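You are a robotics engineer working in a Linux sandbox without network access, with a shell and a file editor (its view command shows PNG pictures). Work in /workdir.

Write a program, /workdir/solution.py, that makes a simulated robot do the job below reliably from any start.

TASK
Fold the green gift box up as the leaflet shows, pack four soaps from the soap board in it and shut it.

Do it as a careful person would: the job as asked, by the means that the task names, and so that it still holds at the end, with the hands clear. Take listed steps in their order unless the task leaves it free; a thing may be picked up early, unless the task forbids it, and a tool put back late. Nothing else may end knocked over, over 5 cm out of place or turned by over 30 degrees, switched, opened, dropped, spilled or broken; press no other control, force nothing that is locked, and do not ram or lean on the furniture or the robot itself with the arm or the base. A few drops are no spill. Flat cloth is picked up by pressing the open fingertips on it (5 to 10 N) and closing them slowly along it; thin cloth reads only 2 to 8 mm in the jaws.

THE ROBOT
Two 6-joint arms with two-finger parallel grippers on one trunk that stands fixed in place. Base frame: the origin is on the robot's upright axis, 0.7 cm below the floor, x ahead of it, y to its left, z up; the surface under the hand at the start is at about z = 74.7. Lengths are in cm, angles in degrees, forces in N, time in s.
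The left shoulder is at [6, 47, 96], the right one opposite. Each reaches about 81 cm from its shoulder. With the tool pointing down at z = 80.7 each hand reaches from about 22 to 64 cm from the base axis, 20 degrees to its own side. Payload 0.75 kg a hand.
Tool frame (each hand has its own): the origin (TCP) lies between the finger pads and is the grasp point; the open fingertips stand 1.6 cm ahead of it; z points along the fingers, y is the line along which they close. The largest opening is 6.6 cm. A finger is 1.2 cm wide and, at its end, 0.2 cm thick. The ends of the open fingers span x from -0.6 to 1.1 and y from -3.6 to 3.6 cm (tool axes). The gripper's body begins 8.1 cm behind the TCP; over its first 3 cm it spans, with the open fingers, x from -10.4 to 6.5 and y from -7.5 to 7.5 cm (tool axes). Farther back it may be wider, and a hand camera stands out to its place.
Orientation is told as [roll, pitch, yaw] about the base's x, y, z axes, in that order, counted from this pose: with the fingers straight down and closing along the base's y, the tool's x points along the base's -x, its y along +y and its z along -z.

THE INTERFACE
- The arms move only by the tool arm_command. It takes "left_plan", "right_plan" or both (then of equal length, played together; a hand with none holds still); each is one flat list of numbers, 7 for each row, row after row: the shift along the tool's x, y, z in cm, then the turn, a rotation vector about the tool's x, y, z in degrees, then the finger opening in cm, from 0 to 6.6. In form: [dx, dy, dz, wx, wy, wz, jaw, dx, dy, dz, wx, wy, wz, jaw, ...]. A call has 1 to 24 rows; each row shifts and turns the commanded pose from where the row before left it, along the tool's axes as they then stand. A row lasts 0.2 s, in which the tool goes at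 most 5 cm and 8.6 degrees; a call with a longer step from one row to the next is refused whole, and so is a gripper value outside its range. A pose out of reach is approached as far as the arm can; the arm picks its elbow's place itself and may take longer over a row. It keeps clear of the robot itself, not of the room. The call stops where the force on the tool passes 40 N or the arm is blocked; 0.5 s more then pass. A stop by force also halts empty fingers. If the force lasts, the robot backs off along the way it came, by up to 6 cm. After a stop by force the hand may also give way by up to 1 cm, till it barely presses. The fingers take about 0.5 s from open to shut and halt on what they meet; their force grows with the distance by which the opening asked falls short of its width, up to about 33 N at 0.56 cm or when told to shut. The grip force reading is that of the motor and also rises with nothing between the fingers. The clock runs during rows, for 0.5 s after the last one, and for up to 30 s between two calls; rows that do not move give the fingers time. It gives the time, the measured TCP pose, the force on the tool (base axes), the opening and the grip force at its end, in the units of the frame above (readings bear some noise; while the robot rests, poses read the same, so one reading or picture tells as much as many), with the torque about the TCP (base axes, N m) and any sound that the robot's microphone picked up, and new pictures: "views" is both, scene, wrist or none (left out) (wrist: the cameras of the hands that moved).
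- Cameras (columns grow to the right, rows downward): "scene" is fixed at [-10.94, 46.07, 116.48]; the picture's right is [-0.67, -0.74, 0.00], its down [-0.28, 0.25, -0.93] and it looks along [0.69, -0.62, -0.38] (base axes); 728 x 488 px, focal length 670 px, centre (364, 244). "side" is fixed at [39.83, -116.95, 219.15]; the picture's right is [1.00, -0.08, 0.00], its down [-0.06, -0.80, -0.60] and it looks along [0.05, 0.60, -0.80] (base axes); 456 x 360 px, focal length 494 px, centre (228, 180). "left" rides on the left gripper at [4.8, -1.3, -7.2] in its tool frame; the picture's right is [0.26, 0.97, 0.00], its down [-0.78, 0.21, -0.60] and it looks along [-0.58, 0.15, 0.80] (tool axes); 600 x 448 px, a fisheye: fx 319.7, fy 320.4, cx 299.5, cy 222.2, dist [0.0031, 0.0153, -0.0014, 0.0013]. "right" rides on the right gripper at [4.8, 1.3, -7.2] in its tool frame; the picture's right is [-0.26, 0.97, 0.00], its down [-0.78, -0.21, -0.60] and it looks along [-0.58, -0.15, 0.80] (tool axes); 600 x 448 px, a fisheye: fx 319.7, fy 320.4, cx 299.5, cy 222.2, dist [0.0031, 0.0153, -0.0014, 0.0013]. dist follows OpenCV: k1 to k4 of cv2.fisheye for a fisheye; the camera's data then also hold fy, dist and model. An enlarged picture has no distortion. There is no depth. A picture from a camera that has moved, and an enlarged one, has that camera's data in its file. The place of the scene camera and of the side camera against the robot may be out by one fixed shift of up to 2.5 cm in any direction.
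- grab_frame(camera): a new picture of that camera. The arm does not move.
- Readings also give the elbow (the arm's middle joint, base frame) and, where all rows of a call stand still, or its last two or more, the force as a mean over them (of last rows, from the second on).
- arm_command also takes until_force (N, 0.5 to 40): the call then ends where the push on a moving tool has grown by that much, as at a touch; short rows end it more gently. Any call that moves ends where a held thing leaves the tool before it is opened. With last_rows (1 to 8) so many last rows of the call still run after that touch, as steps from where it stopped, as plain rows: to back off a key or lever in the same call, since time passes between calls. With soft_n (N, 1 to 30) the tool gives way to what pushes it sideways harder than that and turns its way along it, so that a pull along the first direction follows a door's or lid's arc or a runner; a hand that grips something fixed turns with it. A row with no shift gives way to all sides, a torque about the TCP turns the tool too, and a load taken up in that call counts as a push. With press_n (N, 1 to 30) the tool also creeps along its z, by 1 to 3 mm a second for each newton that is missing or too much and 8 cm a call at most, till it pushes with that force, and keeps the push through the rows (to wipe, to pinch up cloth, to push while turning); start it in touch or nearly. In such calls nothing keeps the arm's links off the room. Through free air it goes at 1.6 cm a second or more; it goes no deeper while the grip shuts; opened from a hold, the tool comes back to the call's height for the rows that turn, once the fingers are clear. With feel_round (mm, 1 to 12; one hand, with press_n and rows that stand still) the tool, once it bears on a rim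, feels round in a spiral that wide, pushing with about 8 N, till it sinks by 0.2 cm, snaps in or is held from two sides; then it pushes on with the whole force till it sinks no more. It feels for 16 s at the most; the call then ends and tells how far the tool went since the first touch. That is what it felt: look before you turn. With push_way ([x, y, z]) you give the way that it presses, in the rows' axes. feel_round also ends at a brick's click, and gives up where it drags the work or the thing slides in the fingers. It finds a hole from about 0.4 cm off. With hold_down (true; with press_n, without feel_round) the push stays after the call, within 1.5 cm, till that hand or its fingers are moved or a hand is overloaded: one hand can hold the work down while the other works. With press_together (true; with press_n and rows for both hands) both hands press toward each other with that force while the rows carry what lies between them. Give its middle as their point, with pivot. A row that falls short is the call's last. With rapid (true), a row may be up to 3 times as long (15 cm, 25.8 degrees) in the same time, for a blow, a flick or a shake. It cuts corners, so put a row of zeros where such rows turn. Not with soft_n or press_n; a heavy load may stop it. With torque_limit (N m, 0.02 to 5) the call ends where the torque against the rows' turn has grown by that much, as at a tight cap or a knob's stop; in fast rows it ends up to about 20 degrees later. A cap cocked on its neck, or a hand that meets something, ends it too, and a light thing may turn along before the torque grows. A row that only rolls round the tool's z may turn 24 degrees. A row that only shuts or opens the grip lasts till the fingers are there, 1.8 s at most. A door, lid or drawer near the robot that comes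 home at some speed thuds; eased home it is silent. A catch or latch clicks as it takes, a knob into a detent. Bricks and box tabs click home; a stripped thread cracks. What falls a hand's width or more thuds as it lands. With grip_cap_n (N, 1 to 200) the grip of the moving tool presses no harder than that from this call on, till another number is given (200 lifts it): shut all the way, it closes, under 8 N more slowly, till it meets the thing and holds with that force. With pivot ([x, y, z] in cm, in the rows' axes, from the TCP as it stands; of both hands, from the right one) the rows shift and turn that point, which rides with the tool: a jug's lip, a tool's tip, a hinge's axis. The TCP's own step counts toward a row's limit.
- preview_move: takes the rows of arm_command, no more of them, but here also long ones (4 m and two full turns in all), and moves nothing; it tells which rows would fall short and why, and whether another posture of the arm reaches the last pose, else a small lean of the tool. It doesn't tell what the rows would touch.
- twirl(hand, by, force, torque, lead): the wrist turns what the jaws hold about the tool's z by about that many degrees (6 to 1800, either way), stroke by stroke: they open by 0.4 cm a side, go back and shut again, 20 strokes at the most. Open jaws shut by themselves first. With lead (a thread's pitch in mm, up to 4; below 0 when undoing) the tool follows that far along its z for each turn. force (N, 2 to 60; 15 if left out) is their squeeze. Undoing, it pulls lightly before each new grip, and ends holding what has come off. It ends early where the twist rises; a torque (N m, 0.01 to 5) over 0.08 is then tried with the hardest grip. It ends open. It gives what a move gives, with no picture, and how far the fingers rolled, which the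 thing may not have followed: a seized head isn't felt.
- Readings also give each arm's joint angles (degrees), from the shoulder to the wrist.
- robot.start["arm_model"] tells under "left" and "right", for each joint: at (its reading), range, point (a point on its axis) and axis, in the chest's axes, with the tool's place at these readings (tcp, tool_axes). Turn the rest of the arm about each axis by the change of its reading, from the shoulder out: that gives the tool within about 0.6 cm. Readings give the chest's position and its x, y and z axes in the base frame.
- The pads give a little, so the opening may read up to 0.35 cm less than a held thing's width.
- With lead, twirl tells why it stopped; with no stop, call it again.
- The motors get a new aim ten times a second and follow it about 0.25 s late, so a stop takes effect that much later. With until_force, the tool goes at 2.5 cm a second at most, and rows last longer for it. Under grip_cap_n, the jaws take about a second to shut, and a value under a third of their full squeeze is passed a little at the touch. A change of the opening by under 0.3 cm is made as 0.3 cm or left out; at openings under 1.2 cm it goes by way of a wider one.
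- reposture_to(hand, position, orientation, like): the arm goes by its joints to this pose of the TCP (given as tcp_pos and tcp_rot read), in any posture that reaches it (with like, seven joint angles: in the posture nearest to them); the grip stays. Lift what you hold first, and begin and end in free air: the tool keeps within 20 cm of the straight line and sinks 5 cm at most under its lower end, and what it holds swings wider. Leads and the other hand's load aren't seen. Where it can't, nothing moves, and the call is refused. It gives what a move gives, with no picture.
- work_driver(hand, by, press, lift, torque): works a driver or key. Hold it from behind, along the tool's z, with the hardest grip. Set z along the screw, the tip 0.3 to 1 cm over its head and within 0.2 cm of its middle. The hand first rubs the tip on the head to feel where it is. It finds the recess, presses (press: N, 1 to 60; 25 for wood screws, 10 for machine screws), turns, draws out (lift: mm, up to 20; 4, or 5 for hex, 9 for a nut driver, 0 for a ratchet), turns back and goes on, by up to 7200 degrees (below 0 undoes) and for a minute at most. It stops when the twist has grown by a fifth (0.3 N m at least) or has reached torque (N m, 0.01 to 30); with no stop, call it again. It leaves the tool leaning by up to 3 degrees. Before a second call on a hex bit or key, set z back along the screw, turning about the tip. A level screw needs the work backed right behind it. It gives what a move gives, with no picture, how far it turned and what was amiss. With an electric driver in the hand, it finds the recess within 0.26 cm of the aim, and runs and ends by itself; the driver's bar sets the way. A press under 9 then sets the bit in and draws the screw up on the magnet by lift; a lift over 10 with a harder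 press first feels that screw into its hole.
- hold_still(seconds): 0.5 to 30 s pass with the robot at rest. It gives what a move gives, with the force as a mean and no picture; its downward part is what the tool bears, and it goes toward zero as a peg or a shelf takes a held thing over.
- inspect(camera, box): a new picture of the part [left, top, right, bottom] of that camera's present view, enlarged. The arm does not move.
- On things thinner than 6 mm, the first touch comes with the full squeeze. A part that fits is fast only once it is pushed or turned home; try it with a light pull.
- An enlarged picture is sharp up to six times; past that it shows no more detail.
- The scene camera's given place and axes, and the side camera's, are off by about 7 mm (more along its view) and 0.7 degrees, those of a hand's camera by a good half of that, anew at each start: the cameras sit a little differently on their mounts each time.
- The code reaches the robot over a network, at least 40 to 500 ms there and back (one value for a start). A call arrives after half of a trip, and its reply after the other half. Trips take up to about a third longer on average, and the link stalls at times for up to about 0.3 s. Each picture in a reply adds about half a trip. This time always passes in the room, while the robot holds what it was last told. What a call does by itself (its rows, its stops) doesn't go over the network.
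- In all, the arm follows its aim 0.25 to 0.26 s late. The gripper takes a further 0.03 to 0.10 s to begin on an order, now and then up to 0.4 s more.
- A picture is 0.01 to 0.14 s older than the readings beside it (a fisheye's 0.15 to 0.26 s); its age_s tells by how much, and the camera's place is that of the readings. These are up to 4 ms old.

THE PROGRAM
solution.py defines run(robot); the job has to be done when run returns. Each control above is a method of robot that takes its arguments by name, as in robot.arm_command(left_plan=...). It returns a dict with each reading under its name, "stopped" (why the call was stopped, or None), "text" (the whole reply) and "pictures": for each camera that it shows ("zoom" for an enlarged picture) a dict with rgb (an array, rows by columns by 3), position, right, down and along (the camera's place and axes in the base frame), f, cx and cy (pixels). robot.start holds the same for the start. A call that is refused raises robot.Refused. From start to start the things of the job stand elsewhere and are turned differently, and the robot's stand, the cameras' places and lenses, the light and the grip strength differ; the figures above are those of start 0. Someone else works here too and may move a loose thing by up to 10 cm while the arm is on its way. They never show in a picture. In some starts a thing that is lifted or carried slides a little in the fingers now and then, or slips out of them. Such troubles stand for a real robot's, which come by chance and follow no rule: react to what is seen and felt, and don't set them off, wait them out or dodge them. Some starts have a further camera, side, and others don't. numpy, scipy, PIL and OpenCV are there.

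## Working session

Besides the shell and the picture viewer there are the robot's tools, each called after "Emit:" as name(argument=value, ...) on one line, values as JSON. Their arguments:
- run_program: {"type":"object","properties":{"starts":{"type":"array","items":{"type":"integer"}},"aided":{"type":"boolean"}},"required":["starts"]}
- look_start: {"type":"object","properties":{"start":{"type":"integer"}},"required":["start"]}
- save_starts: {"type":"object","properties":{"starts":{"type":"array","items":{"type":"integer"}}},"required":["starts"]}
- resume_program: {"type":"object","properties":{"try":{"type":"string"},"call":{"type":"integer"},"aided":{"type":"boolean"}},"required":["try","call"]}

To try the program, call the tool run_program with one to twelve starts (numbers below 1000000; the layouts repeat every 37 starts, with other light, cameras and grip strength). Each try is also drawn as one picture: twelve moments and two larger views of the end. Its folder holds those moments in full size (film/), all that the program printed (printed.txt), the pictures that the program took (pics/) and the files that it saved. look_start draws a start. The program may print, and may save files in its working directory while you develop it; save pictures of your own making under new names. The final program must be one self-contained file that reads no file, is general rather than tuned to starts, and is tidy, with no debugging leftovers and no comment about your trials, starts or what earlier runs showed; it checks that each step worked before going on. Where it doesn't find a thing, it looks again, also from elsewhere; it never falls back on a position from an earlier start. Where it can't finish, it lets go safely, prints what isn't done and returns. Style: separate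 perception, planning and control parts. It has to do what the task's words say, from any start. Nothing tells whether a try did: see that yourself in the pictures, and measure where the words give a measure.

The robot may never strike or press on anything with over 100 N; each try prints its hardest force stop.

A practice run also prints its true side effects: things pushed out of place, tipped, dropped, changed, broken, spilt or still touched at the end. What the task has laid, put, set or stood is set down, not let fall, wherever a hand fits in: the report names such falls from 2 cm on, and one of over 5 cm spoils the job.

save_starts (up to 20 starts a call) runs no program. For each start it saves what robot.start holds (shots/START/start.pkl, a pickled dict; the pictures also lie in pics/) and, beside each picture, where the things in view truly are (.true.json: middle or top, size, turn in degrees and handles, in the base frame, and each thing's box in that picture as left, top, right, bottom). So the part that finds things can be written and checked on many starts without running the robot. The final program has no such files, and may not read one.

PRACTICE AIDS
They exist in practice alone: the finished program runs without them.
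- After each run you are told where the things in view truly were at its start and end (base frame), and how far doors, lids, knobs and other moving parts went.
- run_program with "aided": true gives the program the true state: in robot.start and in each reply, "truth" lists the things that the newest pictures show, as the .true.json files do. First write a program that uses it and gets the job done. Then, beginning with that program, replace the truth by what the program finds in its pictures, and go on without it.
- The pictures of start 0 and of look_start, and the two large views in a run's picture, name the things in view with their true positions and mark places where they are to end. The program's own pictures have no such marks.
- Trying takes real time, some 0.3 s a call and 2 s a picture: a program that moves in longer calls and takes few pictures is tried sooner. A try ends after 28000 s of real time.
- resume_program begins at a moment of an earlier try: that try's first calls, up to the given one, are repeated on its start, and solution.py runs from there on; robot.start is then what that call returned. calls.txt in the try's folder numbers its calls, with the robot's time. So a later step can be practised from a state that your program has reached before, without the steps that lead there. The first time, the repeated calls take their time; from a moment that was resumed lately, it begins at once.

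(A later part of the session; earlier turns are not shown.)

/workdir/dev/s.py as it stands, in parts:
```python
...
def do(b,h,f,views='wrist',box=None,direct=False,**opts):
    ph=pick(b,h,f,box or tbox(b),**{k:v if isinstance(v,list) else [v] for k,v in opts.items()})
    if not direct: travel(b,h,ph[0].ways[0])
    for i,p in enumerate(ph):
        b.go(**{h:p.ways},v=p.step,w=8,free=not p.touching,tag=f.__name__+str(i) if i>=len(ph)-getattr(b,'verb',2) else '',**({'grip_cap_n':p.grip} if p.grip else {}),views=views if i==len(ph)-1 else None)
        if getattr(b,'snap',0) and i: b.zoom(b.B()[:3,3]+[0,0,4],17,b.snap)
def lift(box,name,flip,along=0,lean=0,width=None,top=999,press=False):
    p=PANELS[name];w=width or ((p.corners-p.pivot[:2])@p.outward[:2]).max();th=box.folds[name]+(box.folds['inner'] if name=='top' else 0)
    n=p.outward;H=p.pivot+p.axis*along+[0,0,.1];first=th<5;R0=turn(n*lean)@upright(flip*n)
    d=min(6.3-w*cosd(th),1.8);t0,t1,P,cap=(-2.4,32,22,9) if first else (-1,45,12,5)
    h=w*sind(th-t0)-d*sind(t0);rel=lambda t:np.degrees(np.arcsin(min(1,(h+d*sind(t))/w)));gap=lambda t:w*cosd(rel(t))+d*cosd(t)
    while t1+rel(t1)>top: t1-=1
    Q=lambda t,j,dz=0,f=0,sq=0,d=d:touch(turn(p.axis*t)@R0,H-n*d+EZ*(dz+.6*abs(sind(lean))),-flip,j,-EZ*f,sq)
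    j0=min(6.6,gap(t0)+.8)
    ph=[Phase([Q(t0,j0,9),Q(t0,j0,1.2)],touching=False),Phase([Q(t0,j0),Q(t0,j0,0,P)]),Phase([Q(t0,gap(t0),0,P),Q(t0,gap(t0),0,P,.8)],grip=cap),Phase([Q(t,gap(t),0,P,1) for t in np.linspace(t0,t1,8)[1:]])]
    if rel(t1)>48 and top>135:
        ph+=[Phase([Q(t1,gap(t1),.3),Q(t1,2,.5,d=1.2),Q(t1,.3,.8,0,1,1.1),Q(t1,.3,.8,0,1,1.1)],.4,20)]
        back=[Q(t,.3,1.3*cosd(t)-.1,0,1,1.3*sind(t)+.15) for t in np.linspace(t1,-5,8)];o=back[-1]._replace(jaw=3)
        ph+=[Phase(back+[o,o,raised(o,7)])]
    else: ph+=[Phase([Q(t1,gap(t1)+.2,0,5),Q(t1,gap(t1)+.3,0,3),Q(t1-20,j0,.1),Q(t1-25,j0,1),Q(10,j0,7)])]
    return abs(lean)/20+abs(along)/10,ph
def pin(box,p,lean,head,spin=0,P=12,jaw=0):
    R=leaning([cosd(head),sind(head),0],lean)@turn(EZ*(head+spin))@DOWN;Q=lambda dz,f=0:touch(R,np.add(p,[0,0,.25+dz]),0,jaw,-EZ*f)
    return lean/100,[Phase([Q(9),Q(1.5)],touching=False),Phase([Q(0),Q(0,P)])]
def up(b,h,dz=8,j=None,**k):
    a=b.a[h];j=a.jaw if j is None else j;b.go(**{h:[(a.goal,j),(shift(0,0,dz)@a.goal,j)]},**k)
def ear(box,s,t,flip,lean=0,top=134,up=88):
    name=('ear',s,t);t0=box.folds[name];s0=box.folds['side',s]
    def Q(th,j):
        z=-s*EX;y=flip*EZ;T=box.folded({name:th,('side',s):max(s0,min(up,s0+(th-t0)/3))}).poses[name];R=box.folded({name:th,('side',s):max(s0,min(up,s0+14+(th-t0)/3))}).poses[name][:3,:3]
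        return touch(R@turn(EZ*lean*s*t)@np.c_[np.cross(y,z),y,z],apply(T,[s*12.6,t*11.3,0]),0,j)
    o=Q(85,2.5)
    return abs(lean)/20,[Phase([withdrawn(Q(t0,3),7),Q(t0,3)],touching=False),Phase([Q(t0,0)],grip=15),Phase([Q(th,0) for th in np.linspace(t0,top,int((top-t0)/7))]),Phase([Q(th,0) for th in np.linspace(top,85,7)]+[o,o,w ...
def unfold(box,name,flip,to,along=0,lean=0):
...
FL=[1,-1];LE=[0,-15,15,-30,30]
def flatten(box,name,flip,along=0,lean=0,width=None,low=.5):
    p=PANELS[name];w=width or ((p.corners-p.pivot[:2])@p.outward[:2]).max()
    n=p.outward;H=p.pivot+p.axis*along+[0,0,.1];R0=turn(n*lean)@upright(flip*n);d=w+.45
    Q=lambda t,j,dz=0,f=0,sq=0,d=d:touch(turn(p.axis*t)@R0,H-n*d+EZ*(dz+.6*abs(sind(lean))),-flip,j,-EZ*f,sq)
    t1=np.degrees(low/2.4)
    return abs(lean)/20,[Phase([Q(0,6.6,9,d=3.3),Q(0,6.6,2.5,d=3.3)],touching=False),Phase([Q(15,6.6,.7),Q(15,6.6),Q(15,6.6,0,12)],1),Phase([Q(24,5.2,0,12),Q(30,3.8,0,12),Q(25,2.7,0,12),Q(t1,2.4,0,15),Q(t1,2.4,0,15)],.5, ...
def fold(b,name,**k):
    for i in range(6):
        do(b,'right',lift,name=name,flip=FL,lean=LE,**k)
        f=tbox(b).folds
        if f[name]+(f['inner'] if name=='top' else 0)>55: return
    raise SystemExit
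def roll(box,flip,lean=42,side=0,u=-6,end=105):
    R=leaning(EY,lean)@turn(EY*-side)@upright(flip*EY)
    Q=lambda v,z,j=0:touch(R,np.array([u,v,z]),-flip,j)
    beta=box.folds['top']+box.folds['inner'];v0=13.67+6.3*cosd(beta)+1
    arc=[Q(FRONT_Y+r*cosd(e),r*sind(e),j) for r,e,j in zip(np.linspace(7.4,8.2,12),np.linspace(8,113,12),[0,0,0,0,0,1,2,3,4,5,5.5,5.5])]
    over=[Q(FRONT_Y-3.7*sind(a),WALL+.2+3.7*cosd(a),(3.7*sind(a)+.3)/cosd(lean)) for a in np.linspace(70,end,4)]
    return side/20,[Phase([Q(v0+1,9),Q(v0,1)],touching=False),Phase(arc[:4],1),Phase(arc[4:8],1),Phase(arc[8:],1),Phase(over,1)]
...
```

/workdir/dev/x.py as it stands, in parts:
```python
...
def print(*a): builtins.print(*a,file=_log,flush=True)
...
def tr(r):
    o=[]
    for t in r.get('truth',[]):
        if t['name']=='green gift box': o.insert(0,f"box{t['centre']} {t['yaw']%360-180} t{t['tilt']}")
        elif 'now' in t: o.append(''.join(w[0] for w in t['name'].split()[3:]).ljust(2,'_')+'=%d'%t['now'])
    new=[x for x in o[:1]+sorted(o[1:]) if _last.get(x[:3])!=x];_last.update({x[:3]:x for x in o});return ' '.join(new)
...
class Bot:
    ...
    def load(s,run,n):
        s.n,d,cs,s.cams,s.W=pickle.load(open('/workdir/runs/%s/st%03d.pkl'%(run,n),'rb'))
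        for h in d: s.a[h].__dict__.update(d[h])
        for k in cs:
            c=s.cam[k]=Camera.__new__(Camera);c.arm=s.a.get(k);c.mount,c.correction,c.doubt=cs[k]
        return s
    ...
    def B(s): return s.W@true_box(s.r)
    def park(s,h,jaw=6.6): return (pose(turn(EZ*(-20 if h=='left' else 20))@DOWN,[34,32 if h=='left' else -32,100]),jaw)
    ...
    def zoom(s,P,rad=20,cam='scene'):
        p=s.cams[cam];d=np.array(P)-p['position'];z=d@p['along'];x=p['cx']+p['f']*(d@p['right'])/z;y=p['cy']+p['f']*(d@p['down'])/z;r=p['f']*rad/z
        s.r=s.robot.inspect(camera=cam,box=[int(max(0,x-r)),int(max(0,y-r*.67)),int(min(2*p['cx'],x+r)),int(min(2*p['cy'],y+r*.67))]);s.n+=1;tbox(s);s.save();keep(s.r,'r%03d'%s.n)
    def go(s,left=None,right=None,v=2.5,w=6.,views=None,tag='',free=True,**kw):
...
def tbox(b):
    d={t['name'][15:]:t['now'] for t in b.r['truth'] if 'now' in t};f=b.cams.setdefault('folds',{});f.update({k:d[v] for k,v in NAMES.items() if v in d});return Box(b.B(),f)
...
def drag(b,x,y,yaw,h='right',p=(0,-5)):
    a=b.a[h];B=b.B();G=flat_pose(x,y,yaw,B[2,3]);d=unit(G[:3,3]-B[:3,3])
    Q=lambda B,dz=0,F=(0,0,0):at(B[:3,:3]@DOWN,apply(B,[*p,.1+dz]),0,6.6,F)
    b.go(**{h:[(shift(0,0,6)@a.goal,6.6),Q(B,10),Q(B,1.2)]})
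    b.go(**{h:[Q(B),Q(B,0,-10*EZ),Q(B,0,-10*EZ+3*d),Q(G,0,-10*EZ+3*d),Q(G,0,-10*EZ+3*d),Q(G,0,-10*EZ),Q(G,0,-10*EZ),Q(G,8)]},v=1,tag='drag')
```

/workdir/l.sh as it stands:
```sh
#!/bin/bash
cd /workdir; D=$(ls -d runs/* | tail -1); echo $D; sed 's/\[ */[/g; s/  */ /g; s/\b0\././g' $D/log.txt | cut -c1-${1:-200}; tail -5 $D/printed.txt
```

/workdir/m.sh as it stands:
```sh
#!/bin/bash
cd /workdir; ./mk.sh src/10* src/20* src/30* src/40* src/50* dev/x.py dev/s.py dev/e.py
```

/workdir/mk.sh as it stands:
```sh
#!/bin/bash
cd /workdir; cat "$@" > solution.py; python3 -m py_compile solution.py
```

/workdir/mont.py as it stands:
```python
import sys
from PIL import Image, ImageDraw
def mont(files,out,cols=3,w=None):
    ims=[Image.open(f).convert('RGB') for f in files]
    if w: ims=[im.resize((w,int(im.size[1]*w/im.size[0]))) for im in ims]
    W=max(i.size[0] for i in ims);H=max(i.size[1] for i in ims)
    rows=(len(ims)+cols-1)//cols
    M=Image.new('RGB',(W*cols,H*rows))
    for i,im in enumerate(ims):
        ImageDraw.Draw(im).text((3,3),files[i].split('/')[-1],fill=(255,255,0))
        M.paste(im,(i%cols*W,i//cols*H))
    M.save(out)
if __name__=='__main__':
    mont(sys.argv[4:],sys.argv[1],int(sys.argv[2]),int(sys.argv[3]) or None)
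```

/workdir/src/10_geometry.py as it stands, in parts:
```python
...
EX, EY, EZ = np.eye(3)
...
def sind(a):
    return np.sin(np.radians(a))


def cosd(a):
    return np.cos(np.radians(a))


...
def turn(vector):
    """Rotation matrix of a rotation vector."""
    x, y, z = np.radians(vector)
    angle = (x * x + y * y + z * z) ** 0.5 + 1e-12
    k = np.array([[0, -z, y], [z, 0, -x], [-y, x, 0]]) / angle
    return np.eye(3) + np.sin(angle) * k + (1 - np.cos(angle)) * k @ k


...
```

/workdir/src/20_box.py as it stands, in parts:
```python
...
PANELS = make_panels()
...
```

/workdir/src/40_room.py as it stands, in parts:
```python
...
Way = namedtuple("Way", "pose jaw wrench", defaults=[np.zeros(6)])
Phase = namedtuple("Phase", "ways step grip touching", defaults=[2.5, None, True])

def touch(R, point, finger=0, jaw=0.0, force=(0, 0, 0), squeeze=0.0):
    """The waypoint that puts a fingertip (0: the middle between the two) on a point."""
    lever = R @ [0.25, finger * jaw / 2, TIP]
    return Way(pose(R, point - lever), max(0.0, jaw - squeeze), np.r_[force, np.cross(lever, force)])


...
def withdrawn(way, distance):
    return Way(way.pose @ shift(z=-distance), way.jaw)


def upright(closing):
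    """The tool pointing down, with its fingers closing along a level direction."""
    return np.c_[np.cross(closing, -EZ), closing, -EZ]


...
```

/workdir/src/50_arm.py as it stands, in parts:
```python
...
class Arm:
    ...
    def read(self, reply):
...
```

```bash
cd /workdir && cat > z.sh <<'EOF'
#!/bin/bash
# log + montage of zooms of last run
cd /workdir; ./l.sh 220; D=$(ls -d runs/* | tail -1); python3 mont.py pics/m.png ${1:-3} ${2:-520} $(ls $D/pics/*zoom*.png)
EOF
chmod +x z.sh; ./z.sh
```

```text
runs/029_start4
PICK pin 3.9 (2, -4, 0) 15 -90 90 15 0
211 pin0 r e [. .1 .1] F [1 1 3] gap .07 .0 box[35.6, -23.6, 74.9] -6.0 t0 bw=0 fw=0 l_=0 lbe=80 lfe=72 llw=93 ls=68 rbe=72 rfe=73 rs=66
212 pin1 r e [-.2 -.1 -.2] F [2 0 19] gap .03 .1 
PICK roll 1.5 1
215 roll1 l e [.1 .5 -1.1] F [0 3 -5] gap .0 25.6 box[35.7, -23.6, 74.9] -6.0 t0 fw=13 iw=13 wt=42
216 roll2 l e [.3 .3 -. ] F [-4 11 3] gap 2.95 .1 fw=50 iw=14 wt=47
217 roll3 l e [.4 .2 .3] F [-6 14 4] gap 5.58 .0 fw=88 lfe=104 ls=65 rfe=105 rs=64 wt=43
218 roll4 l e [.3 -.7 2. ] F [3 -1 12] gap 5.25 5.1 fw=98 iw=16 lfe=125 ls=71 rfe=126 rs=70 wt=45
PICK tuck 7.8 -1 0
223 tuck0 r e [.3 .2 1. ] F [-1 -3 14] gap 6.22 .0 iw=18 lfe=129 ls=73 rfe=130 rs=72 wt=49
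224 tuck1 r e [.5 1.2 3.1] F [2 3 25] gap 5.05 .0 fw=99 iw=22 lfe=132 ls=74 rfe=133 rs=73 wt=48
PICK tuck 6.9 -1 1
 !! ['stopped in row 5 (right hand): the force on the tool passed its limit at 40 N (the readings are from after the stop); the commanded pose is now the measured one']
227 tuck0 r e [.9 .1 4.5] F [0 1 7] gap 3.05 1.0 box[36.3, -22.5, 74.9] -6.0 t0 fw=97 iw=20 lfe=134 ls=75 rfe=134 rs=75 wt=52
 !! ['stopped in row 9 (right hand): the force on the tool passed its limit at 42 N (the readings are from after the stop); the commanded pose is now the measured one']
228 tuck1 r e [1.6 .3 4.7] F [2 4 5] gap 1.85 .1 box[37.1, -20.9, 74.9] -6.0 t0 ls=76 rs=76 wt=54
 !! ['stopped in row 4 (right hand): the force on the tool passed its limit at 43 N (the readings are from after the stop); the commanded pose is now the measured one']
229 tuck2 r e [1.6 .7 -3.3] F [-2 -2 8] gap 3.0 .5 box[37.0, -21.1, 74.9] -6.0 t0
```

View /workdir/pics/m.png

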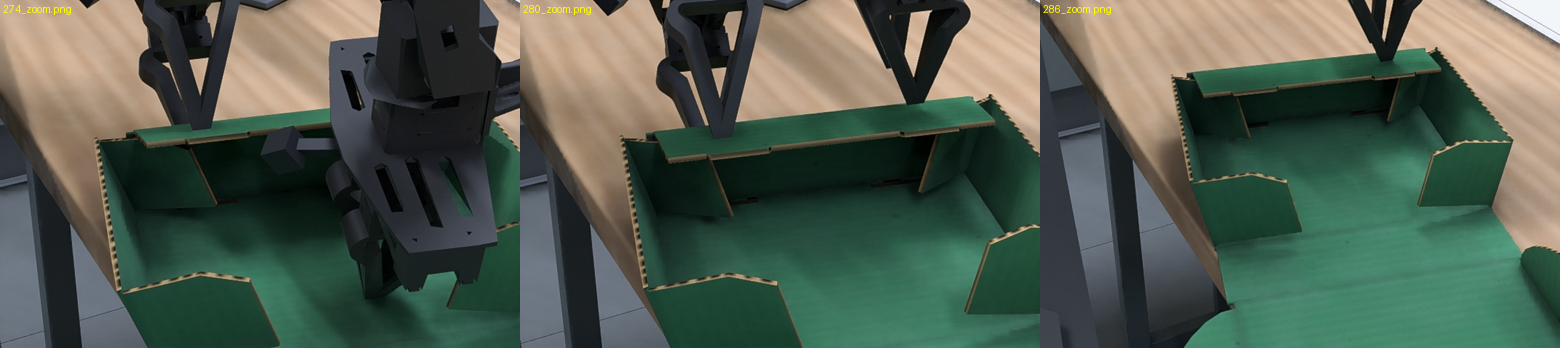

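```bash
cd /workdir
python3 - <<'EOF'
s=open('/workdir/dev/s.py').read()
i=s.index('def lift(');j=s.index('def pin(')
s=s[:i]+'''def lift(box,name,flip,along=0,lean=0,width=None,top=172):
    p=PANELS[name];w=width or ((p.corners-p.pivot[:2])@p.outward[:2]).max();th=box.folds[name]+(box.folds['inner'] if name=='top' else 0)
    n=p.outward;H=p.pivot+p.axis*along+[0,0,.1];first=th<5;R0=turn(n*lean)@upright(flip*n)
    d0=6.3-w*cosd(th);d=min(d0+(.5 if th>55 else 0),w-.6);t0,t1,P,cap=(-2.4,32,22,9) if first else (-1,44,12,5)
    h=w*sind(th-t0)-d*sind(t0);rel=lambda t:np.degrees(np.arcsin(min(1,(h+d*sind(t))/w)));gap=lambda t:min(6.6,w*cosd(rel(t))+d*cosd(t))
    Q=lambda t,j,dz=0,f=0,sq=0,d=d:touch(turn(p.axis*t)@R0,H-n*d+EZ*(dz+.6*abs(sind(lean))),-flip,j,-EZ*f,sq)
    if th>40: t0=1
    ph=[Phase([Q(t0,6.6,9,d=min(d,d0-.5*(th>25))),Q(t0,6.6,max(1.2,h-1.5),d=min(d,d0-.5*(th>25))),Q(t0,6.6,.9)],touching=False),Phase([Q(t0,6.6),Q(t0,6.6,0,P)])]
    if th<40:
        ph+=[Phase([Q(t0,gap(t0),0,P),Q(t0,gap(t0),0,P,.8)],grip=cap),Phase([Q(t,gap(t),0,P,1) for t in np.linspace(t0,t1,8)[1:]])]
    else: ph+=[Phase([Q(t,min(6.6,gap(t)+.2),0,P) for t in np.linspace(t0,t1,8)],grip=8)]
    if rel(t1)>48 and top>135:
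        e=180-min(top,132+np.degrees(np.arcsin(.7*d/w)));g=(d*sind(e)-.15)/sind(t1+e)
        ph+=[Phase([Q(t1,g+.8,0,P),Q(t1,g,0,P),Q(t1,g,0,P)],grip=20)]
    ph+=[Phase([Q(t1,min(6.6,gap(t1)+.4),0,6),Q(t1-15,6.6,0,6),Q(5,6.6,0,6),Q(5,6.6,.3),Q(5,6.6,7,d=d-.3)])]
    return abs(lean)/20+abs(along)/10,ph
'''+s[j:]
i=s.index('def flatten(');j=s.index('def roll(')
s=s[:i]+'''def fold(b,name,goal,**k):
    for i in range(6):
        do(b,'right',lift,name=name,flip=FL,lean=LE,**k)
        f=tbox(b).folds
        if f[name]+(f['inner'] if name=='top' else 0)>goal: return
'''+s[j:]
s=s.replace("top=134,up=88","top=140,up=88").replace("o=Q(85,2.5)\n    return abs(lean)/20,[Phase([withdrawn(Q(t0,3),7),Q(t0,3)],touching=False),Phase([Q(t0,0)],grip=15),Phase([Q(th,0) for th in np.linspace(t0,top","o=Q(75,2.5)\n    return abs(lean)/20,[Phase([withdrawn(Q(t0,3),7),Q(t0,3)],touching=False),Phase([Q(t0,0)],grip=15),Phase([Q(th,0) for th in np.linspace(t0,top").replace("np.linspace(top,85,7)","np.linspace(top,75,9)")
open('/workdir/dev/s.py','w').write(s)
EOF
cat > dev/e.py <<'EOF'
def run(robot):
    b=Bot(robot).load('025_start4',85);b.quiet=1;b.cams['folds']={('side',-1):67,('side',1):67}
    drag(b,42,-24,0,p=(0,-11))
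    for s in (1,-1): fold(b,('side',s),85,top=167,along=[0,-4,4])
    do(b,'left',pin,p=(-5,17,0),lean=[20,30,40],head=[90,110],spin=[90,-90,180],views=None);b.verb=1
    for s,t in ((1,-1),(-1,-1),(-1,1),(1,1)): do(b,'right',ear,s=s,t=t,flip=FL,lean=LE,top=142 if t<0 else 125)
    up(b,'left',10);b.go(left=b.park('left'));b.verb=2
    for n in (('wing',1),('wing',-1),'flap'): fold(b,n,91,top=176)
    fold(b,'top',24,width=6.02,top=0)
    b.zoom(b.B()[:3,3]+[0,-8,0],24)
EOF
./m.sh; grep -n '^8[0-9]' runs/025_start4/log.txt | cut -c1-30,120-220
```

```text
8:82 ('side', -1) 40 rel64 r e.9] 0.0 t0 ls=68 rs=112
9:83 shut r e [ 0.12 -0.1  -0. rs=129
10:85 rest r e [0.   0.18 0.02
11:87 pin l e [-0.1   0.07 -0. rs=67
```

Emit:
resume_program(try="025_start4", call=85, aided=true)

```text
start 4: the program ran to its end; ended at 436 s after 63 calls; force stops 1, the hardest at 49 N; side effects: gift box inner is still touched; gift box right front ear is still touched; picture: runs/030_start4/film.png
truly, at the start (base frame, cm): green gift box middle [42.7, -7.5, 74.9], turned 177.0 degrees; soap middle [38.5, 33.1, 76.6], turned -148.0 degrees; green gift box inside top [42.7, -7.6, 75.1], turned 177.0 degrees; soap middle [47.3, 20.7, 76.6], turned -147.0 degrees; soap middle [42.3, 26.4, 76.6], turned -144.0 degrees; soap middle [33.5, 38.8, 76.6], turned -143.0 degrees; green gift box right front ear middle [30.9, 4.0, 74.9], turned to -0.0 degrees (shut 90.0, open 0.0); green gift box right side middle [30.3, -6.8, 74.9], turned to 0.0 degrees (shut 90.0, open 0.0); green gift box front wall middle [43.3, 3.4, 74.9], turned to -0.0 degrees (shut 90.0, open 0.0); green gift box wall top middle [43.5, 6.5, 74.9], turned to -0.0 degrees (shut 90.0, open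 0.0); green gift box inner wall middle [43.7, 9.6, 74.9], turned to -0.0 degrees (shut 90.0, open 0.0); green gift box right back ear middle [29.7, -17.5, 74.9], turned to 0.0 degrees (shut 90.0, open 0.0); green gift box back wall middle [42.0, -18.4, 74.9], turned to -0.0 degrees (shut 90.0, open 0.0); green gift box left front ear middle [55.7, 2.5, 74.9], turned to -0.0 degrees (shut 90.0, open 0.0); green gift box left side middle [55.1, -8.2, 74.9], turned to 0.0 degrees (shut 90.0, open 0.0); soap board middle [40.4, 29.7, 75.2], turned -145.0 degrees
truly, at the end (base frame, cm): green gift box middle [36.7, -23.4, 75.0], turned -176.0 degrees; soap middle [38.5, 33.1, 76.6], turned -148.0 degrees; green gift box inside top [36.7, -23.6, 75.1], turned -176.0 degrees; soap middle [47.3, 20.7, 76.6], turned -147.0 degrees; soap middle [42.3, 26.4, 76.6], turned -144.0 degrees; soap middle [33.5, 38.8, 76.6], turned -143.0 degrees; green gift box right front ear middle [25.9, -13.3, 77.7], turned to -2.9 degrees (shut 90.0, open 0.0); green gift box inner wall middle [35.6, -6.4, 74.9], turned to 0.4 degrees (shut 90.0, open 0.0); green gift box wall top middle [35.8, -9.4, 74.9], turned to 0.1 degrees (shut 90.0, open 0.0); green gift box front wall middle [36.0, -12.5, 74.9], turned to -0.6 degrees (shut 90.0, open 0.0); green gift box right side middle [26.8, -24.1, 77.7], turned to 84.5 degrees (shut 90.0, open 0.0); green gift box left front ear middle [45.9, -12.1, 77.7], turned to 0.3 degrees (shut 90.0, open 0.0); green gift box right back ear middle [30.1, -32.5, 77.9], turned to 73.4 degrees (shut 90.0, open 0.0); green gift box left side middle [46.6, -22.8, 77.7], turned to 83.6 degrees (shut 90.0, open 0.0); green gift box back wall middle [37.4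, -34.3, 74.9], turned to 0.1 degrees (shut 90.0, open 0.0); green gift box left back ear middle [44.4, -31.6, 78.0], turned to 73.6 degrees (shut 90.0, open 0.0)
truly, parts that move: green gift box right front ear turns from 90 (shut) to 0 (open) degrees: -0 at the start, -14.2 to 0.3 on the way, -2.9 at the end; green gift box right side turns from 90 (shut) to 0 (open) degrees: 0 at the start, 0 to 144.3 on the way, 84.5 at the end; green gift box front wall turns from 90 (shut) to 0 (open) degrees: -0 at the start, -1.7 to 0.2 on the way, -0.6 at the end; green gift box wall top turns from 90 (shut) to 0 (open) degrees: -0 at the start, -0 to 0.6 on the way, 0.1 at the end; green gift box inner wall turns from 90 (shut) to 0 (open) degrees: -0 at the start, -0 to 0.8 on the way, 0.4 at the end; green gift box right back ear turns from 90 (shut) to 0 (open) degrees: 0 at the start, -14.3 to 140.4 on the way, 73.4 at the end; green gift box back wall turns from 90 (shut) to 0 (open) degrees: -0 at the start, -1.1 to 0.7 on the way, 0.1 at the end; green gift box left front ear turns from 90 (shut) to 0 (open) degrees: -0 at the start, -9.2 to 0.6 on the way, 0.3 at the end
```

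```bash
cd /workdir && ./z.sh 1 700
```

```text
runs/030_start4
87 drag r e [.2 -. .1] F [0 1 -4] gap 6.55 .0 box[42.5, -22.7, 74.9] -1.0 t0 bw=0 fw=0 l_=0 lbe=0 lf=0 llw=0 ls=67 rbe=0 rlw=0 rs=67
PICK lift 2.7 ('side', 1) -1 0 167 0
92 lift3 r e [.7 .1 .9] F [8 -2 18] gap 1.43 9.7 box[41.7, -22.7, 74.9] .0 t0 iw=0 lbe=-7 lfe=-7 ls=141 rfe=0 rs=66 wt=0
93 lift4 r e [-.1 .2 -.4] F [-1 0 -4] gap 6.55 .1 box[41.3, -22.8, 74.9] .0 t0 lbe=0 lfe=0 ls=77
PICK lift 2.6 ('side', 1) -1 0 167 0
98 lift3 r e [.6 .1 .9] F [8 1 19] gap 1.48 10.2 box[40.3, -22.9, 74.9] 1.0 t0 lbe=-8 lfe=-8 ls=141
99 lift4 r e [. .1 -.3] F [0 0 -4] gap 6.55 .0 box[40.0, -22.9, 74.9] 1.0 t0 lbe=0 lfe=0 ls=80
PICK lift 2.4 ('side', 1) -1 0 167 0
104 lift3 r e [.7 .2 1. ] F [7 -2 22] gap 1.5 11.5 box[39.4, -22.9, 74.9] 1.0 t0 lbe=-7 lfe=-7 ls=141
105 lift4 r e [-.1 .1 -.2] F [1 2 -3] gap 6.6 .0 box[39.1, -23.0, 74.9] 1.0 t0 lbe=0 lfe=0 ls=81
PICK lift 2.4 ('side', 1) -1 0 167 0
110 lift3 r e [.7 .2 1. ] F [10 1 19] gap 1.5 11.1 box[38.4, -23.0, 74.9] 1.0 t0 lbe=-8 lfe=-8 ls=141
111 lift4 r e [-. -.1 -.2] F [0 0 -4] gap 6.6 .0 box[38.0, -23.2, 74.9] 2.0 t0 lbe=0 lfe=0 ls=82
PICK lift 2.3 ('side', 1) -1 0 167 0
116 lift3 r e [.6 .1 .9] F [9 -1 21] gap 1.4 10.1 box[37.1, -23.3, 74.9] 3.0 t0 lbe=-9 lfe=-9 ls=142
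117 lift4 r e [-.1 .2 -.2] F [0 0 -4] gap 6.58 .1 box[36.8, -23.3, 74.9] 3.0 t0 lbe=0 lfe=0 ls=82
PICK lift 2.2 ('side', 1) -1 0 167 0
122 lift3 r e [.8 .2 1. ] F [10 0 19] gap 1.4 10.9 box[36.2, -23.4, 74.9] 3.0 t0 lbe=-8 lfe=-8 ls=141
123 lift4 r e [-.1 .1 -.2] F [-1 -1 -4] gap 6.55 .1 box[35.8, -23.5, 74.9] 3.0 t0 lbe=0 lfe=0 ls=83
PICK lift .9 ('side', -1) -1 0 167 0
129 lift3 r e [-.8 -. .5] F [-13 -6 32] gap 1.88 13.8 box[36.3, -23.5, 74.9] 3.0 t0 rbe=-14 rfe=-14 rs=144
 !! ['stopped in row 2 (right hand): the force on the tool passed its limit at 49 N (the readings are from after the stop); the commanded pose is now the measured one']
130 lift4 r e [3.2 .2 -6.4] F [1 -2 11] gap 3.58 .1 box[36.6, -23.4, 74.9] 3.0 t0 rbe=-3 rfe=-3 rs=122
PICK pin 3.6 (-5, 17, 0) 20 90 -90
132 pin0 l e [-.5 .1 -.2] F [1 -2 3] gap .0 25.9 box[36.4, -23.5, 75.2] 3.0 t1 bw=-1 rbe=-4 rfe=-4 rs=135
133 pin1 l e [-.5 .2 -.1] F [2 -4 12] gap .0 25.3 box[36.4, -23.5, 75.1] 3.0 t1
PICK ear 8.5 1 -1 1 0 142
139 ear3 r e [-.1 -.1 -.2] F [0 1 -4] gap 2.52 .0 box[36.9, -23.3, 75.0] 4.0 t0 bw=0 fw=-1 lbe=73
PICK ear 1.8 -1 -1 1 0 142
144 ear3 r e [.1 .2 .1] F [0 0 -4] gap 2.5 .0 box[36.8, -23.4, 75.0] 4.0 t0 fw=0 rbe=73 rs=76
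PICK ear 1.7 -1 1 -1 0 125
 !! ['right hand out of reach, approached as far as the arm can: row 2 (row 2: the arm would meet the other arm; short by .6 cm and 5.0 degrees)']ls: cannot access 'runs/030_start4/pics/*zoom*.png': No such file or directory
Traceback (most recent call last):
  File "/workdir/mont.py", line 14, in <module>
    mont(sys.argv[4:],sys.argv[1],int(sys.argv[2]),int(sys.argv[3]) or None)
    ~~~~^^^^^^^^^^^^^^^^^^^^^^^^^^^^^^^^^^^^^^^^^^^^^^^^^^^^^^^^^^^^^^^^^^^^
  File "/workdir/mont.py", line 6, in mont
    W=max(i.size[0] for i in ims);H=max(i.size[1] for i in ims)
ValueError: max() iterable argument is empty
```

```bash
cd /workdir
python3 - <<'EOF'
s=open('/workdir/dev/s.py').read()
s=s.replace("width=None,top=172):","width=None,top=172,hold=0,cycles=1):")
s=s.replace("ph+=[Phase([Q(t1,g+.8,0,P),Q(t1,g,0,P),Q(t1,g,0,P)],grip=20)]","ph+=[Phase(([Q(t1,6,0,P)]*3+[Q(t1,g+.8,0,P),Q(t1,g+.8,0,P),Q(t1,g,0,P),Q(t1,g,0,P)])*cycles+[Q(t1,g,0,P)]*hold,grip=20)]")
open('/workdir/dev/s.py','w').write(s)
EOF
cat > dev/e.py <<'EOF'
def run(robot):
    b=Bot(robot).load('030_start4',105);b.quiet=1
    for k in ({},{'hold':40},{'cycles':5}): do(b,'right',lift,name=('side',-1),flip=FL,lean=LE,top=140,**k)
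    do(b,'left',pin,p=(0,18,0),lean=[40],head=[90,110],spin=[90,-90,180],views=None);b.verb=1
    for s,t in ((1,-1),(-1,-1),(-1,1),(1,1)): do(b,'right',ear,s=s,t=t,flip=FL,lean=LE,top=140)
    up(b,'left',10);b.go(left=b.park('left'));b.verb=2
    fold(b,'top',24,width=6.02,top=0)
    b.verb=4
    do(b,'right',pin,p=(2,-4,0),lean=[15],head=[-90],spin=[90,-90],P=15,jaw=0,views=None)
    do(b,'left',roll,flip=FL,side=[0,10,20]);b.zoom(b.B()[:3,3]+[0,4,4],15)
EOF
./m.sh
```

```text
(no output)
```

Emit:
resume_program(try="030_start4", call=105, aided=true)

```text
start 4: the program ran to its end; ended at 551 s after 79 calls; force stops 1, the hardest at 48 N; side effects: gift box is still touched; gift box inner is still touched; picture: runs/031_start4/film.png
truly, at the start (base frame, cm): green gift box middle [42.7, -7.5, 74.9], turned 177.0 degrees; soap middle [38.5, 33.1, 76.6], turned -148.0 degrees; green gift box inside top [42.7, -7.6, 75.1], turned 177.0 degrees; soap middle [47.3, 20.7, 76.6], turned -147.0 degrees; soap middle [42.3, 26.4, 76.6], turned -144.0 degrees; soap middle [33.5, 38.8, 76.6], turned -143.0 degrees; green gift box right front ear middle [30.9, 4.0, 74.9], turned to -0.0 degrees (shut 90.0, open 0.0); green gift box right side middle [30.3, -6.8, 74.9], turned to 0.0 degrees (shut 90.0, open 0.0); green gift box front wall middle [43.3, 3.4, 74.9], turned to -0.0 degrees (shut 90.0, open 0.0); green gift box wall top middle [43.5, 6.5, 74.9], turned to -0.0 degrees (shut 90.0, open 0.0); green gift box inner wall middle [43.7, 9.6, 74.9], turned to -0.0 degrees (shut 90.0, open 0.0); green gift box right back ear middle [29.7, -17.5, 74.9], turned to 0.0 degrees (shut 90.0, open 0.0); green gift box back wall middle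 [42.0, -18.4, 74.9], turned to -0.0 degrees (shut 90.0, open 0.0); green gift box left front ear middle [55.7, 2.5, 74.9], turned to -0.0 degrees (shut 90.0, open 0.0); green gift box left side middle [55.1, -8.2, 74.9], turned to 0.0 degrees (shut 90.0, open 0.0); soap board middle [40.4, 29.7, 75.2], turned -145.0 degrees
truly, at the end (base frame, cm): green gift box middle [40.8, -25.7, 74.9], turned -177.0 degrees; soap middle [38.5, 33.1, 76.6], turned -148.0 degrees; green gift box inside top [40.8, -25.8, 75.1], turned -177.0 degrees; soap middle [47.3, 20.7, 76.6], turned -147.0 degrees; soap middle [42.3, 26.4, 76.6], turned -144.0 degrees; soap middle [33.5, 38.8, 76.6], turned -143.0 degrees; green gift box right front ear middle [32.9, -19.1, 78.2], turned to 104.6 degrees (shut 90.0, open 0.0); green gift box wall top middle [40.3, -18.0, 80.7], turned to 40.2 degrees (shut 90.0, open 0.0); green gift box front wall middle [40.3, -17.7, 77.7], turned to 92.9 degrees (shut 90.0, open 0.0); green gift box inner wall middle [40.5, -20.8, 81.8], turned to 28.3 degrees (shut 90.0, open 0.0); green gift box back wall middle [41.4, -36.6, 74.9], turned to 0.0 degrees (shut 90.0, open 0.0); green gift box left back ear middle [48.8, -33.9, 78.2], turned to 71.9 degrees (shut 90.0, open 0.0); green gift box left side middle [51.0, -25.1, 77.6], turned to 78.0 degrees (shut 90.0, open 0.0); green gift box right side middle [30.6, -26.3, 77.6], turned to 78.0 degrees (shut 90.0, open 0.0); green gift box right back ear middle [33.8, -34.8, 78.2], turned to 72.1 degrees (shut 90.0, open 0.0); green gift box left front ear middle [47.8, -18.2, 78.2], turned to 104.7 degrees (shut 90.0, open 0.0)
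truly, parts that move: green gift box right front ear turns from 90 (shut) to 0 (open) degrees: -0 at the start, -4.5 to 139.1 on the way, 104.6 at the end; green gift box right side turns from 90 (shut) to 0 (open) degrees: 0 at the start, 0 to 136.9 on the way, 78 at the end; green gift box front wall turns from 90 (shut) to 0 (open) degrees: -0 at the start, -3.6 to 92.9 on the way, 92.9 at the end; green gift box wall top turns from 90 (shut) to 0 (open) degrees: -0 at the start, -0.1 to 40.2 on the way, 40.2 at the end; green gift box inner wall turns from 90 (shut) to 0 (open) degrees: -0 at the start, -0 to 28.3 on the way, 28.3 at the end; green gift box right back ear turns from 90 (shut) to 0 (open) degrees: 0 at the start, -4.5 to 138.9 on the way, 72.1 at the end; green gift box back wall turns from 90 (shut) to 0 (open) degrees: -0 at the start, -0.8 to 0.5 on the way, 0 at the end; green gift box left front ear turns from 90 (shut) to 0 (open) degrees: -0 at the start, -8.5 to 136.2 on the way, 104.7 at the end
```

```bash
cd /workdir && ./z.sh 1 600 2>&1 | head -60
```

```text
runs/031_start4
PICK lift 3.2 ('side', -1) 1 0 140
110 lift3 r e [-.4 -. . ] F [-6 -3 19] gap 2.62 .6 box[39.4, -23.0, 74.9] 1.0 t0 bw=0 fw=0 iw=0 lbe=0 lfe=0 ls=81 rbe=-1 rfe=-1 rs=135 wt=0
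111 lift4 r e [-. -. .2] F [0 0 -5] gap 6.6 .0 box[39.9, -22.9, 74.9] 1.0 t0 ls=80 rs=73
PICK lift 3.9 ('side', -1) 1 0 140 40
117 lift3 r e [-.4 -.1 . ] F [-6 -2 18] gap 2.85 .0 rbe=-4 rfe=-4 rs=136
118 lift4 r e [.1 -.2 .1] F [0 0 -5] gap 6.6 .1 box[40.4, -22.8, 74.9] 1.0 t0 rbe=0 rfe=0 rs=81
PICK lift 3.7 ('side', -1) 1 0 140 5
 !! ['stopped in row 16 (right hand): the force on the tool passed its limit at 48 N (the readings are from after the stop); the commanded pose is now the measured one']
123 lift3 r e [-.8 .1 1.2] F [-6 -4 3] gap 5.28 .1 box[41.5, -22.4, 75.7] 2.0 t4 rs=106
124 lift4 r e [-.1 -.1 -.3] F [-1 0 -5] gap 6.55 .0 box[41.5, -22.4, 74.9] 2.0 t0 rs=81
PICK pin 3.1 (0, 18, 0) 40 90 -90
126 pin0 l e [-.4 . -.6] F [-6 7 3] gap .0 26.1 
127 pin1 l e [-.4 . -.1] F [-2 4 16] gap .0 25.3 
PICK ear 6.5 1 -1 1 0 140
132 ear3 r e [-.1 -.1 -.3] F [0 0 -4] gap 2.5 .0 box[41.6, -22.4, 74.9] 2.0 t0 l_=0 lbe=72 llw=0 ls=81
PICK ear 4.6 -1 -1 1 0 140
137 ear3 r e [. .1 . ] F [1 1 -5] gap 2.52 .1 rbe=72 rlw=1
PICK ear 4.0 -1 1 -1 0 140
143 ear3 r e [-. . -.3] F [0 0 -4] gap 2.5 .0 box[41.6, -22.5, 74.9] 2.0 t0 rfe=73
PICK ear .8 1 1 -1 0 140
148 ear3 r e [-.2 . -.6] F [0 0 -4] gap 2.52 .1 box[41.3, -22.5, 75.0] 1.0 t0 lfe=73
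PICK lift 2.9 top 1 0 6.02 0
155 lift3 r e [. -.1 -. ] F [7 7 21] gap 6.15 5.2 box[41.2, -22.4, 74.9] 1.0 t0 iw=20 wt=18
156 lift4 r e [-.1 -.1 -.5] F [1 0 -4] gap 6.6 .1 box[41.1, -22.5, 74.9] 2.0 t0 iw=4 wt=3
PICK lift 3.3 top 1 0 6.02 0
161 lift3 r e [-.1 .1 -.1] F [3 3 10] gap 5.53 4.7 box[41.1, -22.8, 74.9] 2.0 t0 iw=23 rfe=72 wt=23
162 lift4 r e [-. -.2 -.3] F [0 0 -4] gap 6.53 .2 box[40.9, -23.1, 74.9] 2.0 t0 iw=6 wt=6
PICK lift 3.6 top 1 0 6.02 0
167 lift3 r e [-.1 .1 -.1] F [1 4 11] gap 5.62 3.1 iw=27 wt=35
168 lift4 r e [. -.1 -.5] F [0 -1 -4] gap 6.6 .0 box[40.6, -23.5, 74.9] 2.0 t0 iw=8 wt=12
PICK lift 3.9 top 1 0 6.02 0
173 lift3 r e [-.2 . -.1] F [2 2 15] gap 5.08 1.8 box[40.6, -24.1, 74.9] 2.0 t0 iw=28 lfe=72 wt=38
174 lift4 r e [-.1 -.1 -.5] F [0 0 -3] gap 6.58 .1 box[40.4, -24.4, 74.9] 2.0 t0 iw=10 wt=15
PICK pin 5.9 (2, -4, 0) 15 -90 90 15 0
176 pin0 r e [-. -.1 . ] F [0 -1 4] gap .0 .0 
177 pin1 r e [-.3 -.2 -.2] F [4 -1 16] gap .0 .1 
PICK roll .0 1 0
180 roll1 l e [-.2 .5 -1.5] F [-1 2 -4] gap .0 22.4 box[40.8, -25.7, 74.9] 3.0 t0 fw=11 iw=18 lbe=71 wt=27
181 roll2 l e [-.1 .3 -.5] F [-7 12 3] gap 2.95 .1 fw=48 iw=19 lfe=76 ls=77 rfe=76 rs=77 wt=29
182 roll3 l e [. .2 .1] F [-7 12 5] gap 5.6 .7 fw=88 iw=18 lfe=93 ls=74 rfe=93 rs=74 wt=28
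183 roll4 l e [.1 -.6 1.9] F [0 0 12] gap 5.2 4.1 fw=92 iw=28 lfe=104 ls=77 rfe=104 rs=77 wt=39
```

```bash
cd /workdir
python3 - <<'EOF'
s=open('/workdir/dev/s.py').read()
s=s.replace("hold=0,cycles=1):","hold=0):")
s=s.replace("ph+=[Phase(([Q(t1,6,0,P)]*3+[Q(t1,g+.8,0,P),Q(t1,g+.8,0,P),Q(t1,g,0,P),Q(t1,g,0,P)])*cycles+[Q(t1,g,0,P)]*hold,grip=20)]","ph+=[Phase([Q(t1,g+.8,0,8),Q(t1,g,0,8),Q(t1,g,0,8)],.3,20,pause=hold)]")
s=s.replace("Q(5,6.6,.3),Q(5,6.6,7,d=d-.3)])]","Q(5,6.6,.3)],.5),Phase([Q(5,6.6,7,d=d-.3)])]")
s=s.replace("        if getattr(b,'snap',0)","        for k in range(0,p.pause,30): b.r=b.robot.hold_still(seconds=min(30,p.pause-k));b.n+=1;print(b.n,'hold',tr(b.r))\n        if getattr(b,'snap',0)")
open('/workdir/dev/s.py','w').write(s)
s=open('/workdir/src/40_room.py').read()
s=s.replace('"ways step grip touching", defaults=[2.5, None, True]','"ways step grip touching pause", defaults=[2.5, None, True, 0]')
open('/workdir/src/40_room.py','w').write(s)
EOF
cat > dev/e.py <<'EOF'
def run(robot):
    b=Bot(robot).load('030_start4',105);b.quiet=1;b.verb=1
    for s in (-1,1):
        for k in (15,15,30,60):
            do(b,'right',lift,name=('side',s),flip=FL,lean=LE,top=141,hold=k)
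            if tbox(b).folds['side',s]>88: break
    b.zoom(b.B()[:3,3]+[0,4,4],15)
EOF
./m.sh
```

```text
(no output)
```

Emit:
resume_program(try="030_start4", call=105, aided=true)

```text
start 4: the program ran to its end; ended at 688 s after 67 calls; force stops 0; side effects: none; picture: runs/032_start4/film.png
truly, at the start (base frame, cm): green gift box middle [42.7, -7.5, 74.9], turned 177.0 degrees; soap middle [38.5, 33.1, 76.6], turned -148.0 degrees; green gift box inside top [42.7, -7.6, 75.1], turned 177.0 degrees; soap middle [47.3, 20.7, 76.6], turned -147.0 degrees; soap middle [42.3, 26.4, 76.6], turned -144.0 degrees; soap middle [33.5, 38.8, 76.6], turned -143.0 degrees; green gift box right front ear middle [30.9, 4.0, 74.9], turned to -0.0 degrees (shut 90.0, open 0.0); green gift box right side middle [30.3, -6.8, 74.9], turned to 0.0 degrees (shut 90.0, open 0.0); green gift box front wall middle [43.3, 3.4, 74.9], turned to -0.0 degrees (shut 90.0, open 0.0); green gift box wall top middle [43.5, 6.5, 74.9], turned to -0.0 degrees (shut 90.0, open 0.0); green gift box inner wall middle [43.7, 9.6, 74.9], turned to -0.0 degrees (shut 90.0, open 0.0); green gift box right back ear middle [29.7, -17.5, 74.9], turned to 0.0 degrees (shut 90.0, open 0.0); green gift box back wall middle [42.0, -18.4, 74.9], turned to -0.0 degrees (shut 90.0, open 0.0); green gift box left front ear middle [55.7, 2.5, 74.9], turned to -0.0 degrees (shut 90.0, open 0.0); green gift box left side middle [55.1, -8.2, 74.9], turned to 0.0 degrees (shut 90.0, open 0.0); soap board middle [40.4, 29.7, 75.2], turned -145.0 degrees
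truly, at the end (base frame, cm): green gift box middle [38.9, -23.0, 74.9], turned -179.0 degrees; soap middle [38.5, 33.1, 76.6], turned -148.0 degrees; green gift box inside top [38.9, -23.2, 75.1], turned -179.0 degrees; soap middle [47.3, 20.7, 76.6], turned -147.0 degrees; soap middle [42.3, 26.4, 76.6], turned -144.0 degrees; soap middle [33.5, 38.8, 76.6], turned -143.0 degrees; green gift box left side middle [48.9, -22.8, 77.7], turned to 82.7 degrees (shut 90.0, open 0.0); green gift box left front ear middle [48.7, -12.1, 77.6], turned to -0.1 degrees (shut 90.0, open 0.0); green gift box left back ear middle [49.2, -33.6, 77.6], turned to -0.1 degrees (shut 90.0, open 0.0); green gift box front wall middle [38.7, -12.1, 74.9], turned to 0.1 degrees (shut 90.0, open 0.0); green gift box back wall middle [39.2, -34.0, 74.9], turned to 0.0 degrees (shut 90.0, open 0.0); green gift box wall top middle [38.6, -9.0, 74.9], turned to -0.0 degrees (shut 90.0, open 0.0); green gift box right side middle [28.9, -23.3, 77.7], turned to 83.0 degrees (shut 90.0, open 0.0); green gift box inner wall middle [38.5, -6.0, 74.9], turned to -0.0 degrees (shut 90.0, open 0.0); green gift box right front ear middle [28.7, -12.5, 77.7], turned to 0.3 degrees (shut 90.0, open 0.0); green gift box right back ear middle [29.2, -34.0, 77.7], turned to 0.3 degrees (shut 90.0, open 0.0)
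truly, parts that move: green gift box right front ear turns from 90 (shut) to 0 (open) degrees: -0 at the start, -10.9 to 0.3 on the way, 0.3 at the end; green gift box right side turns from 90 (shut) to 0 (open) degrees: 0 at the start, 0 to 140 on the way, 83 at the end; green gift box front wall turns from 90 (shut) to 0 (open) degrees: -0 at the start, -0 to 0.1 on the way, 0.1 at the end; green gift box wall top turns from 90 (shut) to 0 (open) degrees: -0 at the start, -0 to -0 on the way, -0 at the end; green gift box inner wall turns from 90 (shut) to 0 (open) degrees: -0 at the start, -0 to -0 on the way, -0 at the end; green gift box right back ear turns from 90 (shut) to 0 (open) degrees: 0 at the start, -10.9 to 0.3 on the way, 0.3 at the end; green gift box back wall turns from 90 (shut) to 0 (open) degrees: -0 at the start, -0 to -0 on the way, 0 at the end; green gift box left front ear turns from 90 (shut) to 0 (open) degrees: -0 at the start, -9.2 to 0.4 on the way, -0.1 at the end
```

```bash
cd /workdir && ./l.sh
```

```text
runs/032_start4
PICK lift 3.2 ('side', -1) 1 0 141 15
111 hold box[39.2, -23.0, 74.9] 1.0 t0 bw=0 fw=0 iw=0 lbe=0 lfe=0 ls=81 rbe=-5 rfe=-5 rs=137 wt=0
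113 lift5 r e [.1 .2 .1] F [-1 -1 -5] gap 6.6 .1 box[39.5, -23.0, 74.9] 1.0 t0 rbe=0 rfe=0 rs=81
PICK lift 4.0 ('side', -1) 1 0 141 15
119 hold box[39.6, -22.9, 74.9] 1.0 t0 rbe=-5 rfe=-5 rs=137
121 lift5 r e [.1 .2 -.1] F [0 -1 -4] gap 6.6 .1 box[40.1, -22.8, 74.9] 1.0 t0 rbe=0 rfe=0 rs=81
PICK lift 3.8 ('side', -1) 1 0 141 30
127 hold ls=80 rbe=-8 rfe=-8 rs=138
129 lift5 r e [. -. .1] F [0 -1 -4] gap 6.55 .0 box[40.4, -22.7, 74.9] 1.0 t0 rbe=0 rfe=0 rs=82
PICK lift 3.7 ('side', -1) 1 0 141 60
135 hold box[40.3, -22.7, 74.9] 1.0 t0 rbe=-10 rfe=-10 rs=140
136 hold 
138 lift5 r e [.1 .1 .2] F [0 0 -4] gap 6.6 .1 box[40.7, -22.6, 74.9] 1.0 t0 rbe=0 rfe=0 rs=83
PICK lift 2.5 ('side', 1) -1 0 141 15
144 hold box[40.6, -22.6, 74.9] 1.0 t0 lbe=-9 lfe=-9 ls=139
146 lift5 r e [-.1 .1 -.6] F [-1 1 -4] gap 6.6 .1 box[40.2, -22.7, 74.9] 1.0 t0 lbe=0 lfe=0 ls=81
PICK lift 2.4 ('side', 1) -1 0 141 15
152 hold box[40.1, -22.7, 74.9] 1.0 t0 lbe=-9 lfe=-9 ls=140
154 lift5 r e [-.1 -. -.2] F [0 0 -4] gap 6.55 .1 box[39.8, -22.9, 74.9] 1.0 t0 lbe=0 lfe=0 ls=82
PICK lift 2.4 ('side', 1) -1 0 141 30
160 hold box[39.7, -22.9, 74.9] 1.0 t0 lbe=-8 lfe=-8 ls=140
162 lift5 r e [-.1 .1 -.2] F [-1 0 -3] gap 6.55 .1 box[39.4, -23.0, 74.9] 1.0 t0 lbe=0 lfe=0 ls=82
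PICK lift 2.4 ('side', 1) -1 0 141 60
168 hold lbe=-8 lfe=-7 ls=139
169 hold ls=140
171 lift5 r e [-.1 . -.2] F [0 0 -4] gap 6.6 .1 box[38.9, -23.0, 74.9] 1.0 t0 lbe=0 lfe=0 ls=82
```

```bash
cd /workdir
python3 - <<'EOF'
s=open('/workdir/dev/s.py').read()
s=s.replace("(box.folds['inner'] if name=='top' else 0)","(box.folds['top'] if name=='inner' else 0)").replace("(f['inner'] if name=='top' else 0)","(f['top'] if name=='inner' else 0)")
s=s.replace("d=min(d0+(.5 if th>55 else 0),w-.6)","d=min(d0+(.5 if th>55 else 0),.3 if name=='inner' else w-.6)")
s=s.replace("np.linspace(t0,top,int((top-t0)/7))])","np.linspace(t0,top,int((top-t0)/7))],pause=6)")
open('/workdir/dev/s.py','w').write(s)
EOF
cat > dev/e.py <<'EOF'
def run(robot):
    b=Bot(robot).load('032_start4',171);b.quiet=1;b.verb=1
    do(b,'left',pin,p=(0,18,0),lean=[40],head=[90,110],spin=[90,-90,180],views=None)
    for s,t in ((1,-1),(-1,-1),(-1,1),(1,1)): do(b,'right',ear,s=s,t=t,flip=FL,lean=LE,top=148)
    up(b,'left',10);b.go(left=b.park('left'));b.verb=3
    drag(b,37,-19,0,p=(0,0))
    fold(b,'inner',30,top=0)
    b.verb=4
    do(b,'right',pin,p=(-2,-4,0),lean=[15],head=[-90],spin=[0,180],P=20,jaw=6.6,views=None)
    do(b,'left',roll,flip=FL,side=[0,10,20]);b.zoom(b.B()[:3,3]+[0,4,4],15)
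EOF
./m.sh
```

```text
(no output)
```

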